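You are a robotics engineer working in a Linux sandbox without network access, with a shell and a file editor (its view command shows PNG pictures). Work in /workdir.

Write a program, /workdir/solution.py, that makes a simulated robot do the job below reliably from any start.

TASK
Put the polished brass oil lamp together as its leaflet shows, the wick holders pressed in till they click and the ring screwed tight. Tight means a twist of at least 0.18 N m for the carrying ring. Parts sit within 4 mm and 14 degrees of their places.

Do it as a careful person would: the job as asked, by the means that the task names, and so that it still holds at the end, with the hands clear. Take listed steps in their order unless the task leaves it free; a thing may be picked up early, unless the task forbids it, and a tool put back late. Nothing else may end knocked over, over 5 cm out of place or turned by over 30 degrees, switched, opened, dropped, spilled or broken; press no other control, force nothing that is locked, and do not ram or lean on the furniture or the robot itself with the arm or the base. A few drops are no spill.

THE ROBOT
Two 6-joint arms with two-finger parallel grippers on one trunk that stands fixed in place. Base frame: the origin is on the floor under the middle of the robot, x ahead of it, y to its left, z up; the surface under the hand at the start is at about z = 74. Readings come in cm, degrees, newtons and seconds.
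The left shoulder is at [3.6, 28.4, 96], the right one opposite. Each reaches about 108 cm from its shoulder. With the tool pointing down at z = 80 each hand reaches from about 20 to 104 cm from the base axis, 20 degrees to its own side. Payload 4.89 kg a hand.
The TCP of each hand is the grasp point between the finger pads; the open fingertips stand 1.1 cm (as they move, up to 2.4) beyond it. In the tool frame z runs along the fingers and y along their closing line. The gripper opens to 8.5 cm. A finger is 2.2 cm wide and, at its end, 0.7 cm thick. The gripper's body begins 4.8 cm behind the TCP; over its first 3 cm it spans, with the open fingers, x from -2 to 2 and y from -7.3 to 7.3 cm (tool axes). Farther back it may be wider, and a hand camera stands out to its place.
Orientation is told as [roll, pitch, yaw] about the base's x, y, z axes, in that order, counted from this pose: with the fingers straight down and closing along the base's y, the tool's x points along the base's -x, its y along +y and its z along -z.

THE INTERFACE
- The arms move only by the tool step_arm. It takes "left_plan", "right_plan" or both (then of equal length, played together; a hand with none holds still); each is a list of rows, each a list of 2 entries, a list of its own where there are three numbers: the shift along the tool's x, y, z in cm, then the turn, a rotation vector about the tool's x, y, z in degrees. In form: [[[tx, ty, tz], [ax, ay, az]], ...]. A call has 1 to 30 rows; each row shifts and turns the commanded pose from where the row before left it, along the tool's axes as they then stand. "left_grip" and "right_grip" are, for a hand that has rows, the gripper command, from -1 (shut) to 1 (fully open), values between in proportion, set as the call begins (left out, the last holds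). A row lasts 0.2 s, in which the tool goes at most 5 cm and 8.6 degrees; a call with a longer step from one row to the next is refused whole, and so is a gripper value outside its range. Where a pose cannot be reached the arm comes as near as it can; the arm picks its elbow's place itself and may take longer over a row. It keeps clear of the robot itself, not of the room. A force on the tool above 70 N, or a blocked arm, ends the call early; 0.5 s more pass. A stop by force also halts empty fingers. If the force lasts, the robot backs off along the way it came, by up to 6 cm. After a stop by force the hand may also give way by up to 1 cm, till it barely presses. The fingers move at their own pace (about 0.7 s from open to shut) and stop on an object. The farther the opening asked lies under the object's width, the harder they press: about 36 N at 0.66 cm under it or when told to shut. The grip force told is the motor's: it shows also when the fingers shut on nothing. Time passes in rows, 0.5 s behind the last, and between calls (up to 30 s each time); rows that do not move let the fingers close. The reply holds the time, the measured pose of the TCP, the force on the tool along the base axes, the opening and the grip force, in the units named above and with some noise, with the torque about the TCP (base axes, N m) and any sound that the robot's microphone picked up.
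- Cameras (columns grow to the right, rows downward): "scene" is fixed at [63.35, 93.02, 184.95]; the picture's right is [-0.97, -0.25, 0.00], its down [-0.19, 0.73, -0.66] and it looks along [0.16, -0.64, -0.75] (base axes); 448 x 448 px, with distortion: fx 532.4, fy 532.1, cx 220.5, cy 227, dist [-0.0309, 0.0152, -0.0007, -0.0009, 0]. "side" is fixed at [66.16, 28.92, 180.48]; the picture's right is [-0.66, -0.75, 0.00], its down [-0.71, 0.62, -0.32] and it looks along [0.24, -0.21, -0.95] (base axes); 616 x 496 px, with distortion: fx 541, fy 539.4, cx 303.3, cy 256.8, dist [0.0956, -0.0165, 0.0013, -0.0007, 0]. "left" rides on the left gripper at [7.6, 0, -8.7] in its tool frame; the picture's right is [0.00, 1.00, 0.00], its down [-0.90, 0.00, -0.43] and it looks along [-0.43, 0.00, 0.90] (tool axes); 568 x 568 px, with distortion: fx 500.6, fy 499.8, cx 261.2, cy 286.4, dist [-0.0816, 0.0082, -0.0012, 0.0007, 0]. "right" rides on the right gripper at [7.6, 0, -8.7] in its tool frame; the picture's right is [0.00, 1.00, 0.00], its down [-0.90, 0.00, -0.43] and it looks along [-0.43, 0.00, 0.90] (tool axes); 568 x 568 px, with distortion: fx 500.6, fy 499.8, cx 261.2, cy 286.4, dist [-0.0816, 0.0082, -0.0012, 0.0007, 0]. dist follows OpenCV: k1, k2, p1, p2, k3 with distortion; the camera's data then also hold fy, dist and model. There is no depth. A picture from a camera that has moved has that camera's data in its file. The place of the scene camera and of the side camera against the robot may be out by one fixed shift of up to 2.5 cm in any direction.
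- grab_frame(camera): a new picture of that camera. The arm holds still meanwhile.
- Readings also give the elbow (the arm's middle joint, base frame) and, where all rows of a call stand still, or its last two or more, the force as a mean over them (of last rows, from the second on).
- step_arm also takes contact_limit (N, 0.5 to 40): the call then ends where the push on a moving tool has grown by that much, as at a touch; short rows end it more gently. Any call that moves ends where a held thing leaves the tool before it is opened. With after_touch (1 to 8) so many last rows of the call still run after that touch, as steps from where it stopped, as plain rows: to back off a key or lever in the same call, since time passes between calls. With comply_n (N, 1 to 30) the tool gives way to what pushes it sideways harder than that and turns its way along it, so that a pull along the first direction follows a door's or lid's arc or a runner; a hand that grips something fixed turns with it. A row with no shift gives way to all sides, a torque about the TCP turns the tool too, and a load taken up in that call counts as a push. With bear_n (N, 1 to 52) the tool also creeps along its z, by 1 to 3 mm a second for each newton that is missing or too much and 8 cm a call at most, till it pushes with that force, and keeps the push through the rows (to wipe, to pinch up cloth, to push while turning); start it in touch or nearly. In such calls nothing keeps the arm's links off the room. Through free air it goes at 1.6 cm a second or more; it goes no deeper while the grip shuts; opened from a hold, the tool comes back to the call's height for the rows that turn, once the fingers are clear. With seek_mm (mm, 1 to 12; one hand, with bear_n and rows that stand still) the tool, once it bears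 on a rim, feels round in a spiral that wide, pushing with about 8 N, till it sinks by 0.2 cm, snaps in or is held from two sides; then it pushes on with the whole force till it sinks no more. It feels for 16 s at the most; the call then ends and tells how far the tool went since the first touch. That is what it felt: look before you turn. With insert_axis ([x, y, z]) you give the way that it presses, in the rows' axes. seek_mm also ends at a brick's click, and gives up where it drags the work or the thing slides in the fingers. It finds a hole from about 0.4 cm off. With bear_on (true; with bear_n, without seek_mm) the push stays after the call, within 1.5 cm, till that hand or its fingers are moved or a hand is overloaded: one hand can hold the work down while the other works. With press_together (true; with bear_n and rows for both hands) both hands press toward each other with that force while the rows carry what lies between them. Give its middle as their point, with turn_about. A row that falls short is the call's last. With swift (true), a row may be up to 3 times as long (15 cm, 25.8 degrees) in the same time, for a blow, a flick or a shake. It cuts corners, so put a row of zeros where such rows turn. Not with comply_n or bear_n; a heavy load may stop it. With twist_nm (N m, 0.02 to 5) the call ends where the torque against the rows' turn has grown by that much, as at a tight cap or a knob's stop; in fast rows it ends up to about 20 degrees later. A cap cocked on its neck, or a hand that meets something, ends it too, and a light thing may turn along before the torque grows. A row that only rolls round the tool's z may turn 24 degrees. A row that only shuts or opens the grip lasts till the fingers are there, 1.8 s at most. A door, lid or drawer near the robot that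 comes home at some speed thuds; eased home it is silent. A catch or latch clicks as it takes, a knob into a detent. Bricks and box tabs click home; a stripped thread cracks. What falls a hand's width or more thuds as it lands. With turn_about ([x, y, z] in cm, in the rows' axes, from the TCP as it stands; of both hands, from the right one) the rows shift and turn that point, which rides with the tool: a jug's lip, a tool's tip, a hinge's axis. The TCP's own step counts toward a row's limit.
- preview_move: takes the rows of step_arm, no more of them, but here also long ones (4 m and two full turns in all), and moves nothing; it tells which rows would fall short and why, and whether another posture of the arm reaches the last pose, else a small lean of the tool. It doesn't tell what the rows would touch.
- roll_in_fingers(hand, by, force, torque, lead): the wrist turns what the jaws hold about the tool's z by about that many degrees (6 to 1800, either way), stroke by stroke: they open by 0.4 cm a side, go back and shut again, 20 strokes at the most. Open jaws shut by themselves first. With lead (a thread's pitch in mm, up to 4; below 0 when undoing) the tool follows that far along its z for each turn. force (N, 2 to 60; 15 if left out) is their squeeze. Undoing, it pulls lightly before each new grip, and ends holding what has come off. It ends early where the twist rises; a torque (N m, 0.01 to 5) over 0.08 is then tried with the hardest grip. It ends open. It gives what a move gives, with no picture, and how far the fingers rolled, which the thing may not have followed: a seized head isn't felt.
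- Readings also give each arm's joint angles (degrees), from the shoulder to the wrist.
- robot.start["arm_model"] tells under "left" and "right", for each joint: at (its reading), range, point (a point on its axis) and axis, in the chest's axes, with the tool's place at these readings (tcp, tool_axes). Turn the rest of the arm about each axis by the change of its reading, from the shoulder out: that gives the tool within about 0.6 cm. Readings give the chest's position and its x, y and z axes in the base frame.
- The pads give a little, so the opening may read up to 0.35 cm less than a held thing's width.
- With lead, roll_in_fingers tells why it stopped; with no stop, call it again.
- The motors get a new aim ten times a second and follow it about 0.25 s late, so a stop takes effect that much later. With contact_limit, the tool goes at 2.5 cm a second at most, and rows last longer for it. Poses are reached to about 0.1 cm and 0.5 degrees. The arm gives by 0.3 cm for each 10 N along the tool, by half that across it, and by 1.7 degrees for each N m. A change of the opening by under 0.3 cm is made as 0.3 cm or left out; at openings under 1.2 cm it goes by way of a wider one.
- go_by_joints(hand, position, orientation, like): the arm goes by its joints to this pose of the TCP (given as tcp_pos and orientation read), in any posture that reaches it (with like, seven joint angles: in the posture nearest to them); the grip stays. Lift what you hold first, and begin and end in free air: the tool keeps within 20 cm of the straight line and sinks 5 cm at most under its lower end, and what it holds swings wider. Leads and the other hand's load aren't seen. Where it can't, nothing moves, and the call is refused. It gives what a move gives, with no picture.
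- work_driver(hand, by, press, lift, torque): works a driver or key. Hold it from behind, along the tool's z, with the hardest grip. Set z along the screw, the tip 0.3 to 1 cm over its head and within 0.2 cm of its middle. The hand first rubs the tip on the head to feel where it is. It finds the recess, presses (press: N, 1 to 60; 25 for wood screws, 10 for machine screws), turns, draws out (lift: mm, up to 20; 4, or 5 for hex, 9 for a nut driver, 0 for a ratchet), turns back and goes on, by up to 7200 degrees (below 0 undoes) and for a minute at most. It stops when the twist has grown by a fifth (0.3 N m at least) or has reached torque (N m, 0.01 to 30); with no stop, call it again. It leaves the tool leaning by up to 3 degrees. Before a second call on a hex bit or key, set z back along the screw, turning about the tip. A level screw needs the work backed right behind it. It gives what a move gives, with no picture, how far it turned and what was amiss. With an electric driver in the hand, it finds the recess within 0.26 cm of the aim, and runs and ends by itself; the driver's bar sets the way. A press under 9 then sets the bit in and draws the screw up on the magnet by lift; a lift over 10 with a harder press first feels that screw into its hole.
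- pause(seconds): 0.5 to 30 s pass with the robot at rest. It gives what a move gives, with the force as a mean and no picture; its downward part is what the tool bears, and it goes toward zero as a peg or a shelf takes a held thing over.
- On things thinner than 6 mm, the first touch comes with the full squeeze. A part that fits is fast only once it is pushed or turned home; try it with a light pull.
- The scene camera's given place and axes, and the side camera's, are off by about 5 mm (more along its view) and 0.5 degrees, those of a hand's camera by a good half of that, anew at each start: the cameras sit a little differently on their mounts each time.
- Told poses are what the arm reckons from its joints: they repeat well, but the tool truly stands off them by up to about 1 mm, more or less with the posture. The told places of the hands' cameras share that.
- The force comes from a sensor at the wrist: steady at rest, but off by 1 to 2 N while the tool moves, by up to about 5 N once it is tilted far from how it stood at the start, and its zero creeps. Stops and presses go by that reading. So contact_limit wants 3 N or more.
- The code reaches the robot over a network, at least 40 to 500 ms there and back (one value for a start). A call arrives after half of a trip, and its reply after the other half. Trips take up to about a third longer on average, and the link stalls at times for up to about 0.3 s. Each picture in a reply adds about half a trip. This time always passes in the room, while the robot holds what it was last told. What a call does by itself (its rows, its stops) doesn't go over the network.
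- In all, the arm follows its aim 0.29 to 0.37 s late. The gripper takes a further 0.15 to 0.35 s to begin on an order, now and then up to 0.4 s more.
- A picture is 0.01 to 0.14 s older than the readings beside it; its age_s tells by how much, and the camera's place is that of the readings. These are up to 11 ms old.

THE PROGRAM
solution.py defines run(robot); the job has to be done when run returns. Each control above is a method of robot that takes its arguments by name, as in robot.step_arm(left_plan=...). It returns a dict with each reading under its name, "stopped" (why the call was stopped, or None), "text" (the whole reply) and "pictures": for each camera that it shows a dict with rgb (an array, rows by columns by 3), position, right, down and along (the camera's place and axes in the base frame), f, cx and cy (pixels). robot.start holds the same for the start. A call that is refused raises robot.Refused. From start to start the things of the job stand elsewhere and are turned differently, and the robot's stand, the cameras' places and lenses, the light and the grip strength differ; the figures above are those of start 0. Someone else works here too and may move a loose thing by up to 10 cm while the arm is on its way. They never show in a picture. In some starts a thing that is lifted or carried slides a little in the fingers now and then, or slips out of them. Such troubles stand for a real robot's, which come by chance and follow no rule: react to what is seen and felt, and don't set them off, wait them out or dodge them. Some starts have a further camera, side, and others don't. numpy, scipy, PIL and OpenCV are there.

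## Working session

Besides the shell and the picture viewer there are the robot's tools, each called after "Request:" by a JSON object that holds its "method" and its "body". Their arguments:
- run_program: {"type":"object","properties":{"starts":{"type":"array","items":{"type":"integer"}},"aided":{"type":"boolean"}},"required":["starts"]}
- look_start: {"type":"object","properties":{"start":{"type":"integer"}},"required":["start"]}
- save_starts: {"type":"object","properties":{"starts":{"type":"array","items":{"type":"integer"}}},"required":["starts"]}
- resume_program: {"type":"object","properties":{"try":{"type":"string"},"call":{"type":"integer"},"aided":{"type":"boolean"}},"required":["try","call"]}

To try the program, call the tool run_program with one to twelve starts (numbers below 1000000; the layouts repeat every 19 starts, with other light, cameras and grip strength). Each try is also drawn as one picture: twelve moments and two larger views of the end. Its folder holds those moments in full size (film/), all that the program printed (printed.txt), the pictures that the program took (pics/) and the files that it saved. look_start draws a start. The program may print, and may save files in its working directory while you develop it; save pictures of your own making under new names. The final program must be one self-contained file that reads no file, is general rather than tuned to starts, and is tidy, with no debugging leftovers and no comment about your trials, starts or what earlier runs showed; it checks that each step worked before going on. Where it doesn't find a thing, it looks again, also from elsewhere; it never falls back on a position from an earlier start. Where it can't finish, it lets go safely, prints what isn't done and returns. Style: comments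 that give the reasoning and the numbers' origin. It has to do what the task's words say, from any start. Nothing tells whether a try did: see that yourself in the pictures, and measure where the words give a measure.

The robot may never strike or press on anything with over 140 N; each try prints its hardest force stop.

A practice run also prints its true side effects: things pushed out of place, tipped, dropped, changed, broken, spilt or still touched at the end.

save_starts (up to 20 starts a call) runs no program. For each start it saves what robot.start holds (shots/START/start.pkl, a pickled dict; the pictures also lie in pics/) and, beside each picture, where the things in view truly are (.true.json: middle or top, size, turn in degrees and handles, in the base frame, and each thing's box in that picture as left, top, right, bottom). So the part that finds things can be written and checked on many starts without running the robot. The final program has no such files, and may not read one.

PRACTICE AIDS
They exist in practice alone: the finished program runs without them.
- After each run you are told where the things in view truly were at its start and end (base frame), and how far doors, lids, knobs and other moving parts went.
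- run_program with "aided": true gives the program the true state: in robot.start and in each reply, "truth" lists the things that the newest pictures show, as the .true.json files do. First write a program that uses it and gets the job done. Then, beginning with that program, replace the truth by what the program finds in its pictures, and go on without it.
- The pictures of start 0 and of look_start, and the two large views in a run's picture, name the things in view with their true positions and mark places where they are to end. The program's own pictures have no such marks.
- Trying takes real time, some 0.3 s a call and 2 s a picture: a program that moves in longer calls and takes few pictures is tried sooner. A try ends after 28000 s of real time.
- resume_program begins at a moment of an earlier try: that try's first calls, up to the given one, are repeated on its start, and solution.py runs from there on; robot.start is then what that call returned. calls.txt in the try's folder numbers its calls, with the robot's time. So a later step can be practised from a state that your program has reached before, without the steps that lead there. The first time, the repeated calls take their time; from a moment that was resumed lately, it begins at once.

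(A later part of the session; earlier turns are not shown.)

```bash
cd /workdir/dev; cat m3_vision.py m4_robot.py
```

```text
# ------------------------------------------------------------------ pictures and outline fitting

class Thing:
    """A part and its pose: in the base frame, or in the tool's axes while a hand holds it.
    Without a kind it is the small correction of a camera's pose."""

    def __init__(self, kind=None, T=np.eye(4), place=None):
        self.kind, self.T, self.hand = kind, T, None
        self.place = place                     # the rod, socket or slot that holds it, if any

    def at(self, tools):
        return tools[self.hand] @ self.T if self.hand else self.T

    @property
    def middle(self):
        return apply(self.T, self.kind.mesh.middle)


class View:
    """One picture of a hand camera, with the hands' poses and openings at that moment."""

    def __init__(self, picture, hand, mount, tools, openings):
        self.f = vec(picture['f'], picture.get('fy', picture['f']))
        self.centre = vec(picture['cx'], picture['cy'])
        self.dist = np.array(picture.get('dist', np.zeros(5)), float)
        u, _, vt = np.linalg.svd(np.c_[picture['right'], picture['down'], picture['along']])
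        self.told = pose(picture['position'], u @ vt)
        # The mount's error holds for all pictures of this camera, the arm's for this one only.
        self.hand, self.mount, self.error, self.tools = hand, mount, Thing(), tools
        self.grippers = [(gripper_mesh(round(openings[h], 1), h == hand), tools[h]) for h in HANDS]
        self.size = vec(*picture['rgb'].shape[1::-1])
        r, g, b = np.moveaxis(cv2.GaussianBlur(picture['rgb'].astype(np.float32), (0, 0), 0.7), 2, 0)
        # The channels are linear in the colours, so a blurred edge keeps its place.
        self.yellow, self.light, self.gold = (r + g) / 2 - 1.2 * b, (r + 2 * g + b) / 4, 0.7 * g - 1.1 * b
        # Yellow over light reads about 0.8 on brass, 0.4 on wood, below 0 on the table and on paper.
        self.warm = self.yellow > 0.2 * self.light + 2

    @property
    def T(self):
        return self.told @ self.mount.T @ self.error.T

    def pixels(self, local):
        """Pixels of points given in the camera's own axes."""
        x, y = (local[..., :2] / np.maximum(local[..., 2:], 0.5)).T
        k1, k2, p1, p2, k3 = self.dist
        r2 = np.minimum(x * x + y * y, 2.0)
        k = 1 + r2 * (k1 + r2 * (k2 + r2 * k3))
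        return np.array([x * k + 2 * p1 * x * y + p2 * (r2 + 2 * x * x),
                         y * k + p1 * (r2 + 2 * y * y) + 2 * p2 * x * y]).T * self.f + self.centre

    def project(self, points):
        return self.pixels(apply(inverse(self.T), points))

    def rays(self, uv):
        """The rays (x, y, 1) through these pixels, in the camera's own axes."""
        flat = cv2.undistortPoints(((np.reshape(uv, (-1, 1, 2)) - self.centre) / self.f), np.eye(3), self.dist)[:, 0]
        return np.c_[flat, np.ones(len(flat))]

    def on_level(self, uv, z):
        """Where the rays through these pixels meet the level z."""
        rays = self.rays(uv) @ self.T[:3, :3].T
        return self.T[:3, 3] + rays * ((z - self.T[2, 3]) / np.minimum(rays[:, 2], -1e-3))[:, None]

    def inside(self, uv, border=2):
        return np.all((uv >= border) & (uv <= self.size - 1 - border), axis=-1)

    def stage(self, thing, others=()):
        """The thing as body 0, with whatever may hide it or lie behind it; None if it is out of view."""
        bodies = [(t.kind.mesh, t.at(self.tools)) for t in [thing] + [t for t in others if t is not thing]]
        bodies += self.grippers
        middles = apply(inverse(self.T), [apply(T, mesh.middle) for mesh, T in bodies])
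        spread = np.degrees(np.arcsin(np.minimum(vec(*[mesh.radius for mesh, _ in bodies]) / norm(middles), 1)))
        if angle_between(middles[0], Z) > spread[0] + 40:
            return None
        near = angle_between(middles, middles[0]) < spread + spread[0] + 2
        return Stage(self, [body for body, keep in zip(bodies, near) if keep])


def sample(image, uv):
    return ndimage.map_coordinates(image, [uv[..., 1], uv[..., 0]], order=1, mode='nearest')


class Stage:
    """Meshes (mesh, pose) as one camera sees them: tells what lies in front along a ray."""

    def __init__(self, view, bodies):
        self.view, self.bodies = view, bodies
        self.local, self.front = [], []
        tris, material, owner = [], [], []
        for n, (mesh, T) in enumerate(bodies):
            local = apply(inverse(view.T) @ T, mesh.corners)
            tri = local[mesh.faces]
            front = np.einsum('ij,ij->i', np.cross(tri[:, 1] - tri[:, 0], tri[:, 2] - tri[:, 0]), tri[:, 0]) < 0
            keep = front & (tri[:, :, 2].min(1) > 1.0)
            self.local.append(local)
            self.front.append(front)
            tris.append(tri[keep])
            material.append(mesh.material[keep])
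            owner.append(np.full(keep.sum(), n))
        tris = np.concatenate(tris)
        self.flat, self.nearness = tris[:, :, :2] / tris[:, :, 2:], 1 / tris[:, :, 2]
        self.low, self.high = self.flat.min(1), self.flat.max(1)
        # A last entry stands for the empty background.
        self.material = np.append(np.concatenate(material), NOTHING)
        self.owner = np.append(np.concatenate(owner), -1)

    def hit(self, xy):
        """Material, body and depth of the nearest face along the rays (x, y, 1)."""
        face, depth = np.full(len(xy), -1), np.full(len(xy), np.inf)
        if len(xy):
            some = np.flatnonzero(np.all((self.high >= xy.min(0)) & (self.low <= xy.max(0)), 1))
            low, high, x, y = self.low[some], self.high[some], xy[:, :1], xy[:, 1:]
            ray, tri = np.nonzero((x >= low[:, 0]) & (x <= high[:, 0]) & (y >= low[:, 1]) & (y <= high[:, 1]))
            tri = some[tri]
            d = self.flat[tri] - xy[ray, None]
            a, b = np.roll(d, -1, 1), np.roll(d, -2, 1)
            w = a[..., 1] * b[..., 0] - a[..., 0] * b[..., 1]
            inside = (w >= 0).all(1) & (w.sum(1) > 1e-14)
            ray, tri, w = ray[inside], tri[inside], w[inside]
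            z = w.sum(1) / (w * self.nearness[tri]).sum(1)
            order = np.argsort(-z)
            face[ray[order]], depth[ray[order]] = tri[order], z[order]
        return self.material[face], self.owner[face], depth

    def outline(self, n, spacing=3.0):
        """Points (own axes) on body n where two materials meet in the picture, with the
        picture's normal there and the materials behind and ahead of it."""
        mesh, local, front, view = self.bodies[n][0], self.local[n], self.front[n], self.view
        f0, f1 = mesh.edge_faces.T
        ends = mesh.edges[(front[f0] != front[f1]) | ((f0 == f1) & front[f0])]
        ends = ends[local[ends, 2].min(1) > 1.0]
        flat = local[ends, :2] / local[ends, 2:]
        length = np.minimum(norm(flat[:, 1] - flat[:, 0]) * view.f[0], 2000)
        total = np.cumsum(length)
        marks = np.arange(spacing / 2, total[-1] if len(total) else 0, spacing)
        edge = np.searchsorted(total, marks)
        share = ((total[edge] - marks) / length[edge])[:, None]
        a, b = ends[edge].T
        own = mesh.corners[a] * share + mesh.corners[b] * (1 - share)
        point = local[a] * share + local[b] * (1 - share)
        normal = unit(flat[edge, 1] - flat[edge, 0])[:, ::-1] * (1, -1)
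        keep = view.inside(view.pixels(point), 4)
        own, point, normal = own[keep], point[keep], normal[keep]
        xy, step = point[:, :2] / point[:, 2:], normal * 1.2 / view.f[0]
        (m0, _, z0), (m1, _, z1) = self.hit(xy - step), self.hit(xy + step)
        # Seen if nothing lies well in front of it on either side.
        keep = (m0 != m1) & (np.minimum(z0, z1) > point[:, 2] - 1.0)
        owners = self.hit(np.vstack([xy - step, xy + step]))[1].reshape(2, -1)
        keep &= np.where(z0 < z1, owners[0], owners[1]) == n
        return own[keep], normal[keep], m0[keep], m1[keep]


# What each material reads, roughly, in the yellow, the light and the gold channel.
READINGS = vec((-10, 70, 10, -20, 0, -5, 45), (85, 85, 20, 170, 60, 30, 105), (-25, 35, 5, -65, -10, -10, -10))


def expected_edges(stage):
    """The points (own axes) of body 0's outline that should show well, with their normals in the
    picture, the channel that shows them best and the sign of its step along the normal."""
    own, normal, m0, m1 = stage.outline(0)

    def beside(material):
        return (m0 == material) | (m1 == material)

    channel = np.select([beside(HOLE), beside(BRASS) & beside(WOOD), beside(BRASS) | beside(WOOD)], [1, 2, 0], 1)
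    step = READINGS[channel, m1] - READINGS[channel, m0]
    return [a[np.abs(step) >= 40] for a in (own, normal, channel, np.sign(step))]


def match_edges(stage, reach):
    """Looks along the normals of body 0's outline, reach pixels each way, for the edges that
    belong there. Gives the points (own axes), the normals, the pixels found and which were found."""
    view = stage.view
    own, normal, channel, sign = expected_edges(stage)
    uv = view.project(apply(stage.bodies[0][1], own))
    offsets = np.arange(-reach - 1.5, reach + 1.6, 0.5)
    line = uv[:, None] + normal[:, None] * offsets[:, None]
    profile = np.choose(channel[:, None], [sample(image, line) for image in (view.yellow, view.light, view.gold)])
    rise, offsets = (profile[:, 4:] - profile[:, :-4]) * sign[:, None], offsets[2:-2]
    peak = np.zeros(rise.shape, bool)
    peak[:, 1:-1] = (rise[:, 1:-1] >= rise[:, :-2]) & (rise[:, 1:-1] > rise[:, 2:]) & (rise[:, 1:-1] > 8)
    # Highlights on the brass make strong inner edges, so nearness counts beside strength.
    merit = peak * np.minimum(rise, 30) * np.exp(-0.5 * (offsets / (reach + 0.5)) ** 2)
    best, rows = np.clip(merit.argmax(1), 1, len(offsets) - 2), np.arange(len(uv))
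    a, b, c = rise[rows, best - 1], rise[rows, best], rise[rows, best + 1]
    offset = offsets[best] + np.clip(0.25 * (a - c) / np.minimum(a - 2 * b + c, -1e-6), -0.5, 0.5)
    return own, normal, uv + normal * offset[:, None], merit.max(1) > 0


def support(views, thing, others):
    """The share of the thing's visible outline that lies on an edge, and how many points it has."""
    found = [np.zeros(0, bool)]
    for view in views:
        stage = view.stage(thing, others)
        if stage:
            # 0.07 cm is what the models may be off by.
            away = norm(apply(stage.bodies[0][1], thing.kind.mesh.middle) - view.T[:3, 3])
            found.append(match_edges(stage, max(1.5, round(0.14 * view.f[0] / away) / 2))[3])
    found = np.concatenate(found)
    return found.sum() / max(len(found), 1), len(found)


class Play:
    """How far some things may be off together: spreads along (cm) and about (degrees) a frame's axes."""

    def __init__(self, things, frame, shift, swing):
        # The frame is squared up, or its rounding errors would multiply from fit to fit.
        self.things, self.frame, self.used = things, pose(frame[:3, 3], turn(rotvec(frame[:3, :3]))), np.zeros(6)
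        self.spread = np.r_[np.broadcast_to(shift, 3), np.radians(np.broadcast_to(swing, 3))]

    def slopes(self, frame, points, gradient):
        gradient = gradient @ frame[:3, :3]
        return np.c_[gradient, np.cross(apply(inverse(frame), points), gradient)] * self.spread

    def frame_in(self, view):
        hand = self.things[0].hand
        return view.tools[hand] @ self.frame if hand else self.frame

    def move(self, by):
        self.used += by
        by = by * self.spread
        moved = self.frame @ pose(by[:3], turn(np.degrees(by[3:])))
        for thing in self.things:
            thing.T = moved @ inverse(self.frame) @ thing.T
        self.frame = moved


def sliding(things, shift, swing):
    """The play of things that stay on their level and keep their lean."""
    return Play(things, pose(things[0].middle), (shift, shift, 0), (0, 0, swing))


def wobble(view, shift=0.05):
    """The play of one picture's camera: the arm truly stands up to 0.1 cm off its told pose."""
    return Play([view.error], np.eye(4), shift, shift / 2)


def fit(views, others, plays, reaches):
    """Moves things and cameras within their plays until the outlines lie on the pictures' edges.
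    Each round looks so many pixels far for the edges."""
    things = list(dict.fromkeys(t for play in plays for t in play.things if t.kind))
    for reach in reaches:
        slopes, misses = [np.zeros((0, 6 * len(plays)))], [np.zeros(0)]
        for view in views:
            for thing in things:
                stage = view.stage(thing, others)
                if not stage:
                    continue
                own, normal, uv, found = match_edges(stage, reach)
                if found.sum() < max(6, 0.3 * len(found)):
                    continue
                own, normal, uv = own[found], normal[found], uv[found]
                points = apply(stage.bodies[0][1], own)
                local = apply(inverse(view.T), points)
                gradient = np.c_[normal, -(normal * local[:, :2]).sum(1) / local[:, 2]] * view.f[0] / local[:, 2:]
                gradient = gradient @ view.T[:3, :3].T
                rows = np.zeros((len(own), len(plays), 6))
                for n, play in enumerate(plays):
                    if thing in play.things:
                        rows[:, n] = play.slopes(play.frame_in(view), points, gradient)
                    elif view.mount in play.things or view.error in play.things:
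                        rows[:, n] = -play.slopes(view.T, points, gradient)
                slopes.append(rows.reshape(len(own), -1))
                misses.append(((view.pixels(local) - uv) * normal).sum(1))
        slopes, misses = np.vstack(slopes), np.concatenate(misses)
        used = np.concatenate([play.used for play in plays])
        step = np.zeros(len(used))
        for _ in range(6):
            # Stray edges count little. Neighbouring points err alike, hence the low weight of each.
            weight = 0.2 / (1 + ((misses + slopes @ step) / (reach / 3)) ** 2)
            step = np.linalg.solve(slopes.T @ (slopes * weight[:, None]) + np.eye(len(used)),
                                   -slopes.T @ (weight * misses) - used)
        for play, by in zip(plays, step.reshape(-1, 6)):
            play.move(by)


def sweep(views, others, play, count=21):
    """Moves the things to where, on a grid over their whole play, their outline meets the most
    edges. It finds what lies too far off for a fit. Tells by how much that place is better."""
    axes = [np.linspace(-1, 1, count) if spread else [0] for spread in play.spread]
    grid = np.stack(np.meshgrid(*axes), -1).reshape(-1, 6)
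    moves = grid * play.spread
    turns = Rotation.from_rotvec(moves[:, 3:]).as_matrix().transpose(0, 2, 1).astype(np.float32)
    score, total = np.zeros(len(grid)), 1
    for view in views:
        images, frame = np.array([view.yellow, view.light, view.gold]), play.frame_in(view)
        for stage in filter(None, (view.stage(thing, others) for thing in play.things)):
            edges = expected_edges(stage)
            own, normal, channel, sign = (a[::1 + len(a) * len(play.things) // 150] for a in edges)
            uv = view.project(apply(frame, apply(inverse(frame) @ stage.bodies[0][1], own) @ turns + moves[:, None, :3]))
            ends = [np.clip(uv + side * normal, 0, view.size - 1).round().astype(int) for side in (-2.5, 2.5)]
            behind, ahead = (images[channel, end[..., 1], end[..., 0]] for end in ends)
            score += np.clip((ahead - behind) * sign / 30, -0.3, 1).sum(1)
            total += len(own)
    score = score / total - 0.02 * norm(grid)
    play.move(grid[score.argmax()])
    return score.max() - score[len(grid) // 2]


# ------------------------------------------------------------------ the arm and the gripper

DOWN = np.diag([-1.0, 1.0, -1.0])        # tool axes with the fingers straight down
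FULL_OPEN = 8.5
# Hand camera in the tool's axes; it looks 25.7 degrees across the fingers.
CAMERA = pose((7.6, 0, -8.7), turn(Y, -25.7) @ turn(Z, 90))
# Link lengths as robot.start['arm_model'] gives them; the arms are mirror images.
UPPER_ARM, FOREARM, WRIST_ASIDE, WRIST_LINK, TOOL_LENGTH = 42.5, 39.2, 13.4, 10.0, 24.2
SHOULDER = vec(6, 42, 96)
SIDE = {'left': 1, 'right': -1}
# Joint ranges, drawn in from the stops, the straight elbow and the folded wrist.
JOINT_LOW, JOINT_HIGH = vec(-100, -60, 9, -30, 26, -170), vec(100, 105, 150, 255, 154, 170)


def tool_axes(heading, lean, bank=0):
    """Fingers pointing down, then leant toward the heading. Lean above 0 puts the camera underneath;
    bank is the slope of the closing line."""
    return turn(Z, heading) @ turn(X, bank) @ turn(Y, -lean) @ DOWN


def wrist_axes(hand):
    return np.array([[-1, 0, 0], [0, 0, -SIDE[hand]], [0, -SIDE[hand], 0]], float)


def joints_for(hand, T):
    """The six joint angles for a tool pose (elbow up, wrist as at the start), or None."""
    side = SIDE[hand]
    wrist = T[:3, 3] - TOOL_LENGTH * T[:3, 2] - SHOULDER * (1, side, 1)
    out = np.hypot(wrist[0], wrist[1])
    if out < 2 * WRIST_ASIDE:
        return None
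    swing = heading_of(wrist) + side * np.degrees(np.arcsin(WRIST_ASIDE / out))
    plane = turn(Z, swing)
    wrist, z = wrist @ plane, T[:3, 2] @ plane
    tip = np.degrees(np.arccos(np.clip(-side * z[1], -1, 1)))
    pitch = np.arctan2(-z[0], -z[2])
    ahead, up = wrist[0] - WRIST_LINK * np.cos(pitch), wrist[2] + WRIST_LINK * np.sin(pitch)
    cosine = (ahead ** 2 + up ** 2 - UPPER_ARM ** 2 - FOREARM ** 2) / (2 * UPPER_ARM * FOREARM)
    if abs(cosine) > 1:
        return None
    elbow = np.arccos(cosine)
    lift = np.arctan2(ahead, up) - np.arctan2(FOREARM * np.sin(elbow), UPPER_ARM + FOREARM * np.cos(elbow))
    roll = (plane @ turn(Y, np.degrees(pitch)) @ turn(X, side * tip)).T @ T[:3, :3] @ wrist_axes(hand).T
    q = vec(-side * swing, *np.degrees([lift, elbow, lift + elbow - pitch]), tip,
            np.degrees(np.arctan2(roll[0, 2], roll[0, 0])))
    return q if np.all((q >= JOINT_LOW) & (q <= JOINT_HIGH)) else None


def arm_pose(hand, q):
    """The tool pose for these joint angles, and the arm as balls (x, y, z, radius)."""
    side = SIDE[hand]
    plane = turn(Z, -side * q[0])
    inward = -side * plane[:, 1]
    elbow = SHOULDER * (1, side, 1) + plane @ turn(Y, q[1]) @ Z * UPPER_ARM + 0.7 * inward
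    first = elbow + plane @ turn(Y, q[1] + q[2]) @ Z * FOREARM
    second = first + (WRIST_ASIDE - 0.7) * inward
    link = plane @ turn(Y, q[1] + q[2] - q[3])
    third = second + WRIST_LINK * link[:, 0]
    R = link @ turn(X, side * q[4]) @ turn(Y, q[5]) @ wrist_axes(hand)
    tubes = ((elbow, first, 9, 5.5), (first - inward, second, 4, 4.6),
             (second - 3 * link[:, 0], third, 4, 4.6), (third - 3 * R[:, 2], third + 8 * R[:, 2], 4, 4.4))
    balls = np.vstack([np.c_[np.linspace(a, b, n), np.full(n, r)] for a, b, n, r in tubes])
    return pose(third + TOOL_LENGTH * R[:, 2], R), balls


def shell(hand, q, margin):
    """Points this far outside an arm and its gripper, to keep the other arm off it."""
    T, balls = arm_pose(hand, q)
    gripper = vec((0, 0, -12, 6), (8, 0, -10, 2.5), (0, 4, -5, 4), (0, -4, -5, 4), (0, 0, 0.5, 4))
    upper = np.linspace(SHOULDER * (1, SIDE[hand], 1), balls[0, :3], 8) - SIDE[hand] * WRIST_ASIDE * turn(
        Z, -SIDE[hand] * q[0])[:, 1]
    balls = np.vstack([balls, np.c_[apply(T, gripper[:, :3]), gripper[:, 3]], np.c_[upper, np.full(8, 7.5)]])
    rays = unit(np.random.default_rng(0).normal(size=(120, 3)))
    return (balls[:, None, :3] + rays * (balls[:, None, 3:] + margin)).reshape(-1, 3)


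def fingertip(opening):
    """How far the fingertips stand beyond the TCP: they swing on links 5.75 cm long."""
    return np.sqrt(5.75 ** 2 - (3.7 - (FULL_OPEN - opening) / 2) ** 2) - 3.3


def gripper_boxes(opening):
    """The gripper as boxes (pose, half sizes, rounding) in the tool's axes; the pads come first."""
    inner, tip = opening / 2, fingertip(opening)

    def link(a, b, half_x, r):
        a, b = vec(0, *a), vec(0, *b)
        return pose((a + b) / 2, np.c_[X, np.cross(unit(b - a), X), unit(b - a)]), (half_x - r, 0, norm(b - a) / 2), r

    one_side = [
        (pose((0, inner + 0.37, tip - 1.87)), (1.1, 0.37, 1.87), 0),
        (pose((0, inner + 0.95, tip - 2.3)), (0.75, 0.25, 1.9), 0),
        link((inner + 0.8, tip - 4.2), (inner + 2.5, tip - 4.4), 1.7, 0.65),
        link((inner + 2.5, tip - 4.4), (6.0, -6.4 - 0.26 * opening), 1.5, 0.7),
        link((inner + 0.8, tip - 4.2), (1.3, -7.7), 1.95, 0.6)]
    mirror = np.diag([1.0, -1, 1, 1])
    return [part for T, half, r in one_side for part in ((T, half, r), (mirror @ T @ mirror, half, r))] + [
        (pose((0, 0, -7.3)), (1.5, 3.3, 2.0), 0.5),                       # palm
        (pose((0, 0, -13.0)), (0.9, 0.9, 0.9), 2.9),                      # housing
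        (pose((-4.7, 0, -10.1)), (1.2, 1.6, 2.2), 0),                     # plug on its back
        (pose((8.2, 0, -9.9), turn(Y, -25.7)), (1.3, 1.3, 1.3), 0),       # camera
        (pose((5.3, 0, -11.4), turn(Y, -25.7)), (2.2, 0.5, 0.5), 0)]      # its stalk


@functools.lru_cache(None)
def gripper_mesh(opening, fingers_only):
    """The gripper as something that hides things; its own camera has only the fingers in view."""
    return Mesh(*[placed(box(h[0] + r, h[1] + r, -h[2] - r, h[2] + r, material=BLACK), T)
                  for T, h, r in gripper_boxes(opening)[:10 if fingers_only else None]])


class Room:
    """The table top and the points of all that stands on it: tells how much room a pose leaves."""

    # Least gaps: fingers to things and to the table, gripper's body, arm, carried part.
    FINGER_GAP, TABLE_GAP, BODY_GAP, ARM_GAP, LOAD_GAP = 0.2, 0.03, 0.55, 1.5, 0.7

    def __init__(self, table, points):
        self.table, self.points, self.tree = table, points, cKDTree(points)
        self.shapes, self.known = {}, {}

    def spare(self, hand, T, opening, load=None):
        """Room (cm, 2 at most) beyond the least gaps; below 0 the pose won't do."""
        key = (hand, opening, np.round(T[:3] + 1e-4, 2).tobytes())
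            self.known[key] = self.gripper_spare(hand, T, opening)
        spare = self.known[key]
        if load is not None and spare > 0:
            points = apply(T, load)
            nearest = self.tree.query(points, distance_upper_bound=3.0)[0].min()
            spare = min(spare, min(nearest, points[:, 2].min() - self.table) - self.LOAD_GAP)
        return spare

    def gripper_spare(self, hand, T, opening):
        q = joints_for(hand, T)
        if q is None:
            return -9.0
        balls = arm_pose(hand, q)[1]
        arm = np.minimum(self.tree.query(balls[:, :3], distance_upper_bound=10)[0], balls[:, 2] - self.table)
        # The hand, its camera included, has to stay off its own forearm and first wrist joint.
        own = norm(balls[:11, None, :3] - apply(T, [(8.2, 0, -9.9), (0, 5, -6), (0, -5, -6)])) - balls[:11, 3:]
        spare = min((arm - balls[:, 3]).min() - self.ARM_GAP, own.min() - 4.0, 2.0)
        spare = max(spare, spare / 2)          # these gaps are wide, so a shortfall counts half
        if opening not in self.shapes:
            self.shapes[opening] = [np.array(column, float) for column in zip(*gripper_boxes(opening))]
        frames, half, rounding = self.shapes[opening]
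        frames = T @ frames
        low = frames[:, 2, 3] - (np.abs(frames[:, 2, :3]) * half).sum(1) - rounding - self.table
        if low[:4].min() < self.TABLE_GAP:
            return low[:4].min() - self.TABLE_GAP
        spare = min(spare, low[4:].min() - self.BODY_GAP)
        reach = norm(half) + rounding + 2.5
        for n, near in enumerate(self.tree.query_ball_point(frames[:, :3, 3], reach, return_sorted=False)):
            if near and spare > 0:
                outside = np.abs((self.points[near] - frames[n, :3, 3]) @ frames[n, :3, :3]) - half[n]
                gap = norm(np.maximum(outside, 0)).min() - rounding[n]
                spare = min(spare, gap - (self.FINGER_GAP if n < 4 else self.BODY_GAP))
        return spare

    def column(self, hand, T, rise, opening):
        """Least spare room on the straight way up from T."""
        spare = 2.0
        for height in np.linspace(0, rise, int(np.ceil(rise / 2.0)) + 1):
            spare = min(spare, self.spare(hand, shifted(T, height * Z), opening))
            if spare < 0:
                break
        return spare
```

```bash
cd /workdir/dev; cat m5_find.py m6_arms.py
```

```text
# ------------------------------------------------------------------ finding things

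def hidden_by(view, things):
    """The pixels that these things and the grippers cover, with a rim for their errors."""
    stage = Stage(view, [(t.kind.mesh, t.at(view.tools)) for t in things] + view.grippers)
    corners = view.pixels(np.c_[stage.flat.reshape(-1, 2), np.ones(3 * len(stage.flat))])
    cover = np.zeros(view.warm.shape, np.uint8)
    for triangle in np.clip(corners, -3000, 3000).round().astype(np.int32).reshape(-1, 3, 2):
        cv2.fillConvexPoly(cover, triangle, 1)
    return cv2.dilate(cover, np.ones((11, 11), np.uint8)) > 0


class Blob:
    """A warm patch of a picture that no known thing explains."""

    def __init__(self, view, mask, free, table):
        self.view, self.mask, self.free = view, mask, free
        uv = np.c_[columns, rows]
        self.middle = uv.mean(0)
        self.place = view.on_level(self.middle, table + 1)[0]
        rim = (cv2.dilate(mask.astype(np.uint8), np.ones((9, 9), np.uint8)) > 0) & ~mask
        self.whole = free[rim].mean()
        # Drawings on the leaflet are framed in white, floor tiles by other tiles.
        self.on_table = np.mean(((view.light < 1.45 * np.median(view.light)) & ~view.warm)[rim]) > 0.7
        self.brass = np.median(view.yellow[mask] / view.light[mask]) > 0.42
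        steps = np.linspace(-1, 1, 40) * (1.25 * np.abs(uv - self.middle).max() + 4)
        self.grid = self.middle + np.stack(np.meshgrid(steps, steps), -1).reshape(-1, 2)
        self.rays = view.rays(self.grid)[:, :2]

    def read(self, image, shift=0):
        uv = np.round(self.grid + shift).astype(int)
        inside = self.view.inside(uv, 0)
        return image[uv[:, 1] * inside, uv[:, 0] * inside] & inside

    def overlap(self, kind, T, slide=True):
        """How well the kind's silhouette covers the blob (1 at best), slid onto it; and the slid pose."""
        material = Stage(self.view, [(kind.mesh, T)]).hit(self.rays)[0]
        cover = (material != NOTHING) & (material != COTTON)
        seen = cover & self.read(self.free)
        if not seen.any():
            return 0.0, T
        shift = slide * (self.middle - self.grid[seen].mean(0))
        mask, free = self.read(self.mask, shift), self.read(self.free, shift)
        score = (cover & mask).sum() / max((cover & free | mask).sum(), 1) * min(1, 0.3 + free[cover].mean())
        if (material == COTTON).any():
            white = sample(self.view.light, self.grid + shift) > 1.2 * np.median(self.view.light[::8, ::8])
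            score *= 0.8 + 0.2 * (white & ~mask)[material == COTTON].mean()
        a, b = self.view.on_level([self.middle - shift, self.middle], T[2, 3] + 1)
        return score, shifted(T, b - a)

    def guesses(self, kind, table):
        """The best pose, with its overlap, for each way in which the kind can rest."""
        for rest in kind.rests:
            upright = abs(rest[2, 2]) > 0.999
            x, y, _ = self.view.on_level(self.middle, table + min(apply(rest, kind.mesh.middle)[2], 2))[0]
            tried = []
            for heading in np.arange(0, max(kind.spin, 1) if upright else 360, min(20, 45 / kind.mesh.radius)):
                tried.append(self.overlap(kind, pose((x, y, table), turn(Z, heading)) @ rest))
            score, T = max(tried, key=lambda pair: pair[0])
            yield self.overlap(kind, T)


def blobs_of(view, things, table):
    free = ~hidden_by(view, things)
    free[:3], free[-3:], free[:, :3], free[:, -3:] = False, False, False, False
    count, labels, stats, _ = cv2.connectedComponentsWithStats((view.warm & free).astype(np.uint8))
    blobs = [Blob(view, labels == n, free, table) for n in range(1, count) if stats[n, cv2.CC_STAT_AREA] >= 80]
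    return [blob for blob in blobs if blob.on_table and blob.whole > 0.7 and norm(blob.place - view.T[:3, 3]) < 70]


def looks_warm(view, thing, others):
    """The share of the thing's visible brass or wood that is warm in the picture, and the count of samples."""
    stage = view.stage(thing, others)
    if not stage:
        return 0.0, 0
    local = apply(inverse(view.T) @ stage.bodies[0][1], thing.kind.mesh.skin[::1 + len(thing.kind.mesh.skin) // 200])
    local = local[view.inside(view.pixels(local)) & (local[:, 2] > 1)]
    material, owner, _ = stage.hit(local[:, :2] / local[:, 2:])
    uv = view.pixels(local[(owner == 0) & np.isin(material, (BRASS, WOOD))])
    near_warm = cv2.dilate(view.warm.astype(np.uint8), np.ones((9, 9), np.uint8))
    return sample(near_warm, uv).sum() / max(len(uv), 1), len(uv)


def identify(blob, kinds, views, things, table):
    """The thing of one of these kinds that explains the blob and suits the other views, or None."""
    view = blob.view
    area = blob.mask.sum() * (norm(blob.place - view.T[:3, 3]) / view.f[0]) ** 2
    guesses = [(score, Thing(kind, T)) for kind in kinds if 0.02 < area / len(kind.mesh.skin) < 0.14
               and (blob.brass or kind in (BLOCK, FULL_RACK)) for score, T in blob.guesses(kind, table)]
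    best = (0.68, None)
    for score, thing in sorted(guesses, key=lambda pair: -pair[0])[:3]:
        if score > 0.45:
            fit([view], things, [sliding([thing], 1, 10)], (8, 5, 3, 2))
            share = support([view], thing, things)[0]
            best = max(best, ((blob.overlap(thing.kind, thing.T, False)[0] + share) / 2, thing), key=lambda p: p[0])
    if best[1]:
        best[1].score = best[0]
        shares = [share for share, count in (looks_warm(v, best[1], things) for v in views) if count >= 15]
        if shares and np.median(shares) > 0.6:
            return best[1]
    return None


def detect(views, things, wanted, table):
    """Finds as many as it can of the wanted kinds (a list, with repeats) among the unexplained blobs."""
    found, wanted = [], list(wanted)
    # Blobs that lie whole in a picture are the surest; cut ones are tried after them.
    for least in (0.97, 0.7):
        for view in views:
            for blob in sorted(blobs_of(view, things + found, table), key=lambda b: -b.mask.sum()) if wanted else ():
                if blob.whole >= least and not any(norm(t.middle - blob.place) < 1.5 for t in found):
                    thing = identify(blob, dict.fromkeys(wanted), views, things + found, table)
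                    if thing:
                        found.append(thing)
                        wanted.remove(thing.kind)
    return found


class Clue:
    """The brass and the cotton in one picture that the known things don't explain."""

    def __init__(self, view, things):
        usual = np.median(view.light)
        # Gold over light reads 0.2 to 0.4 on brass and under 0.12 on wood; cotton is 1.5 times as light as the table.
        brass = ndimage.binary_dilation((view.gold > 0.17 * view.light) & (view.light > 0.3 * usual))
        white = ndimage.binary_dilation(~view.warm & (view.light > 1.3 * usual))
        self.view, self.new = view, brass & ~hidden_by(view, [t for t in things if t.kind not in (BLOCK, RACK)])
        # A point of a sought part gains on its own colour, and loses the farther it lies from all that could hide it.
        off = np.minimum(ndimage.distance_transform_edt(~(brass | white | hidden_by(view, []))) / 14, 1)
        self.merits = np.pad([0.3 * self.new - off, 0.3 * white - off], ((0, 0), (1, 1), (1, 1)))

    def merit(self, points, cotton=False):
        uv = np.clip(self.view.project(points).round() + 1, 0, self.view.size + 1).astype(int)
        return self.merits[np.asarray(cotton, int), uv[..., 1], uv[..., 0]]


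def hunt(clues, things, middle, shift, swing):
    """Moves of the things about the middle (base frame), the best first, that put their skins on the clues
    of all pictures. The best of many random guesses each climb by ever smaller random steps."""
    rng = np.random.default_rng(0)
    material = np.concatenate([t.kind.mesh.skin_material for t in things])
    points = np.vstack([apply(t.T, t.kind.mesh.skin) for t in things]) - middle
    # Each point that is taken lies farthest from those before it, so tips and rims are among them.
    some, gaps = [], np.where(np.isin(material, (BRASS, COTTON)), 1e3 + norm(points), 0)
    for _ in range(80):
        some.append(gaps.argmax())
        gaps = np.minimum(gaps, norm(points - points[some[-1]]))
    spread = np.r_[np.broadcast_to(shift, 3), np.broadcast_to(swing, 3)]

    def merit(moves):
        turns = Rotation.from_rotvec(moves[:, 3:], degrees=True).as_matrix().transpose(0, 2, 1)
        moved = middle + moves[:, None, :3] + points[some] @ turns
        cotton = material[some] == COTTON
        return sum(clue.merit(moved, cotton) @ (1 + 3 * cotton) for clue in clues)

    moves = rng.uniform(-1, 1, (6000, 6)) * spread
    moves = moves[np.argsort(-merit(moves))[:30]]
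    for scale in np.geomspace(1, 0.05, 24):
        steps = rng.normal(size=(30, 20, 6)) * scale * np.minimum(spread, (0.6, 0.6, 0.6, 25, 25, 25))
        tries = moves[:, None] + steps * (np.arange(20) > 0)[:, None]
        moves = tries[np.arange(30), merit(tries.reshape(-1, 6)).reshape(30, 20).argmax(1)]
    return [pose(middle + move[:3], turn(move[3:])) @ pose(-middle) for move in moves[np.argsort(-merit(moves))]]


def poses_near(seed, kind, clues):
    """For each way in which the kind rests, the three best poses near the seed whose axes differ."""
    for rest in kind.rests:
        guess, axes = Thing(kind, shifted(rest, seed - apply(rest, kind.mesh.middle))), []
        for move in hunt(clues, [guess], seed, min(0.6 * kind.mesh.radius, 2.5), (50, 50, 180)):
            T = move @ guess.T
            if len(axes) < 3 and all(angle_between(T[:3, 2], axis) > 15 for axis in axes):
                axes.append(T[:3, 2])
                yield T


def detect_anyhow(views, things, kind, table, leaflet):
    """A part of this kind in any pose, such as on the block or leaning on something, where the last
    picture and another show unexplained brass; or None."""
    clues = [Clue(view, things) for view in views]
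    count, _, stats, middles = cv2.connectedComponentsWithStats(clues[-1].new.astype(np.uint8))
    best = (0.72, None)
    for middle in middles[1:][stats[1:, cv2.CC_STAT_AREA] >= 80]:
        ray = np.array([views[-1].on_level(middle, z)[0] for z in np.arange(table + 0.3, table + 22, 0.2)])
        merit = ndimage.uniform_filter1d(sum(clue.merit(ray) for clue in clues[:-1]), 3)
        seed = ray[merit > merit.max() - 0.05].mean(0)
        if merit.max() < 0.1 or (norm(leaflet - seed) < 2).any():
            continue
        for T in poses_near(seed, kind, clues):
            thing = Thing(kind, T)
            for reaches in ((7, 5, 4), (5, 3, 2, 2)):
                fit(views, things, [Play([thing], pose(thing.middle), 0.3, 15)], reaches)
            shares = [share for share, count in (support([view], thing, things) for view in views) if count >= 20]
            if len(shares) > 1 and apply(thing.T, kind.mesh.corners)[:, 2].min() > table - 0.3:
                # From above, a standing part looks much the same upside down, which is the less likely.
                best = max(best, (np.mean(shares) + 0.02 * thing.T[2, 2], thing), key=lambda pair: pair[0])
    thing = best[1]
    if thing and not kind.spin:
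        # As in its resting poses, a round part's own x is level.
        thing.T = thing.T @ pose(R=turn(Z, heading_of(thing.T[2, :3]) - 90))
    return thing


def find_leaflet(views, table):
    """Points over the leaflet, which leans back from a straight edge on the table (none if unseen).
    Cast onto the table, its paper lies behind that edge from wherever it is seen."""
    width, height, slope = 45, 28, 52
    cast = [np.zeros((0, 2))]
    for view in views:
        paper = (view.light > 1.5 * np.median(view.light)) & ~view.warm & ~hidden_by(view, [])
        count, labels, stats, _ = cv2.connectedComponentsWithStats(paper.astype(np.uint8))
        rows, columns = np.nonzero(np.isin(labels, 1 + np.flatnonzero(stats[1:, cv2.CC_STAT_AREA] > 2000))[::3, ::3])
        if len(rows):
            points = view.on_level(3.0 * np.c_[columns, rows], table)
            cast.append(points[norm(points - view.T[:3, 3]) < 70, :2])
    cast = np.vstack(cast)
    if len(cast) < 200:
        return np.zeros((0, 3))

    def edge(heading):
        points = cast @ turn(Z, heading)[:2, :2]
        front = np.partition(points[:, 0], 20)[20]
        return points[points[:, 0] < front + 0.8], front, heading

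    points, front, heading = max((edge(heading) for heading in range(-70, 71)), key=lambda e: len(e[0]))
    # An end that wasn't seen may lie on either side.
    low, high = points[:, 1].min(), points[:, 1].max()
    along, up = np.meshgrid(np.arange(min(low, high - width), max(high, low + width) + 1, 1.0), np.arange(0, height, 0.8))
    return np.c_[front + up.ravel() / np.tan(np.radians(slope)), along.ravel(), table + up.ravel()] @ turn(Z, heading).T


# ------------------------------------------------------------------ moving

class Trouble(Exception):
    """A step did not go as planned; it is safe to look again and retry."""


class Lost(Exception):
    """The job can't be finished."""


class Arms:
    """The robot's controls, in poses of the base frame."""

    def __init__(self, robot):
        self.robot, self.reply = robot, robot.start
        self.heard, self.unloaded = '', {}

    def call(self, control, **arguments):
        try:
            reply = getattr(self.robot, control)(**arguments)
        except self.robot.Refused as refusal:
            raise Trouble(f'{control} was refused: {refusal}')
        if 'left_tcp_pos' in reply:
            self.reply = reply
        self.heard += ' '.join(line for line in reply['text'].splitlines() if line.startswith('heard'))
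        return reply

    def tool(self, hand):
        R = Rotation.from_euler('xyz', self.reply[hand + '_orientation'], degrees=True).as_matrix()
        return pose(self.reply[hand + '_tcp_pos'], R @ DOWN)

    def joints(self, hand):
        return np.delete(vec(*self.reply[hand + '_joint angles']), 2)     # the third of seven is a dummy

    def opening(self, hand):
        return self.reply[hand + '_opening']

    def force(self, hand):
        return vec(*self.reply.get(hand + '_mean force', self.reply[hand + '_force']))

    def tare(self, hand):
        """Notes the force reading in free air: its zero creeps, and shifts with the tool's tilt."""
        self.unloaded[hand] = self.force(hand)

    def load(self, hand):
        return self.force(hand) - self.unloaded[hand]

    def rows(self, hand, rows, opening=None, **options):
        if opening is not None:
            options[hand + '_grip'] = float(np.clip(2 * opening / FULL_OPEN - 1, -1, 1))
        return self.call('step_arm', **{hand + '_plan': rows}, **options)['stopped']

    def hold_still(self, hand, count=2, opening=None, **options):
        return self.rows(hand, [[[0, 0, 0], [0, 0, 0]]] * count, opening, **options)

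    def grip(self, hand, opening):
        self.hold_still(hand, 1, opening)
        # The gripper may begin late, so wait until it has come to rest.
        for _ in range(4):
            before = self.opening(hand)
            if opening > 0 and abs(before - opening) < 0.12:
                break
            self.hold_still(hand, 1)
            if abs(self.opening(hand) - before) < 0.03:
                break
        return self.opening(hand)

    def follow(self, hand, poses, step=3.5, swing=7.5, opening=None, **options):
        """Straight stretches through the poses, at most step cm and swing degrees a row.
        Tells why it was stopped, or None."""
        rows, at = [], self.tool(hand)
        for goal in poses:
            way = max(norm(goal[:3, 3] - at[:3, 3]) / step, norm(rotvec(at[:3, :3].T @ goal[:3, :3])) / swing)
            count = max(1, int(np.ceil(way)))
            marks = [blend(at, goal, n / count) for n in range(count + 1)]
            for a, b in zip(marks, marks[1:]):
                move = inverse(a) @ b
                rows.append([move[:3, 3].tolist(), rotvec(move[:3, :3]).tolist()])
            at = goal
        for first in range(0, len(rows), 30):
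            stopped = self.rows(hand, rows[first:first + 30], opening, **options)
            if stopped:
                return stopped
        return None

    def go(self, hand, poses, **options):
        """Like follow, for moves that must neither touch nor lose anything."""
        # Rows count from the commanded pose. If something had held the tool off that, the first try ends short.
        for way in (poses, poses[-1:]):
            stopped = self.follow(hand, way, **options)
            short = norm(self.tool(hand)[:3, 3] - poses[-1][:3, 3])
            if stopped or short > 3:
                break
            if short < 1:
                return
        raise Trouble(stopped or f'the {hand} hand fell short of its goal')

    def rise(self, hand, by, step=1.5):
        self.go(hand, [shifted(self.tool(hand), by * Z)], step=step)

    def relieve(self, hand, force):
        """Shifts the aim of a tool that is in touch so that the force on it falls by about so much.
        The outstretched arm was measured to give 0.045 cm a newton upward and 0.02 sideways."""
        give = (vec(0.018, 0.018, 0.045) * force) @ self.tool(hand)[:3, :3]
        self.rows(hand, [[(give / 2).tolist(), [0, 0, 0]]] * 2 + [[[0, 0, 0], [0, 0, 0]]] * 2)

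    def settle(self, hand, goal, within=0.05):
        """Brings the tool close to a pose in free air. The joints stick on tiny steps, so each
        correction is a hop that comes down from the same side."""
        for _ in range(4):
            error = inverse(goal) @ self.tool(hand)
            if norm((goal[:3, :3] @ error[:3, 3])[:2]) < within and norm(error[:3, 3]) < 0.25 \
                    and norm(rotvec(error[:3, :3])) < 0.6:
                break
            self.go(hand, [shifted(goal, vec(-0.25, 0.35, 0.5)), goal], step=0.35)

    def picture(self, hand, mount):
        return View(self.call('grab_frame', camera=hand)['pictures'][hand], hand, mount,
                    {h: self.tool(h) for h in HANDS}, {h: self.opening(h) for h in HANDS})


def joint_way(hand, q0, q1):
    """Tool poses, at most a row apart, on the straight line between two sets of joint angles."""
    fine = [arm_pose(hand, q)[0] for q in np.linspace(q0, q1, 9)]
    way = max(max(norm(b[:3, 3] - a[:3, 3]) / 3.4, norm(rotvec(a[:3, :3].T @ b[:3, :3])) / 7.3)
              for a, b in zip(fine, fine[1:]))
    return [arm_pose(hand, q)[0] for q in np.linspace(q0, q1, int(np.ceil(8 * way)) + 1)[1:]]


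def find_way(room, hand, start, q_start, goal, opening, load=None):
    """Poses from start to goal: up, across and down again, as low as leaves good room.
    Going across by the joints keeps every pose in reach and turns the wrist the right way round."""
    base = SHOULDER * (1, SIDE[hand], 0)

    def raised(T, level):
        """T lifted to the level, and drawn toward the arm's base as far as its reach needs."""
        inward = unit((base - T[:3, 3]) * (1, 1, 0))
        for back in range(0, 30, 2):
            higher = shifted(T, max(level - T[2, 3], 0) * Z + back * inward)
            if joints_for(hand, higher) is not None:
                return higher
        return T

    def line(A, B):
        count = int(np.ceil(norm(B[:3, 3] - A[:3, 3]) / 3.0))
        return [blend(A, B, n / count) for n in range(1, count + 1)]

    ends = [room.spare(hand, T, opening, load) for T in (start, goal)]
    best = (-np.inf, None)
    for height in (0, 12, 16, 21, 26, 31, 37):
        up, over = raised(start, room.table + height), raised(goal, room.table + height)
        q0, q1 = joints_for(hand, up), joints_for(hand, over)
        if q1 is None:
            continue
        way = line(start, up) + joint_way(hand, q_start if q0 is None else q0, q1) + line(over, goal) or [goal]
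        # Near the two ends there can't be more room than they have; farther off 1.8 cm is wished for.
        marks = [T for A, B in zip([start] + way, way) for T in (blend(A, B, 0.5), B)]
        spare = vec(*[room.spare(hand, T, opening, load) for T in marks])
        wished = vec(*[min(1.8, *[end - 0.1 + 0.15 * norm(T[:3, 3] - E[:3, 3]) for end, E in zip(ends, (start, goal))])
                       for T in marks])
        if np.all(spare >= wished):
            return way
        if np.all(spare >= np.minimum(wished - 0.6, 0.3)):
            best = max(best, ((spare - wished).min(), way), key=lambda pair: pair[0])
    if best[1]:
        return best[1]
    raise Trouble(f'no free way for the {hand} hand')
```

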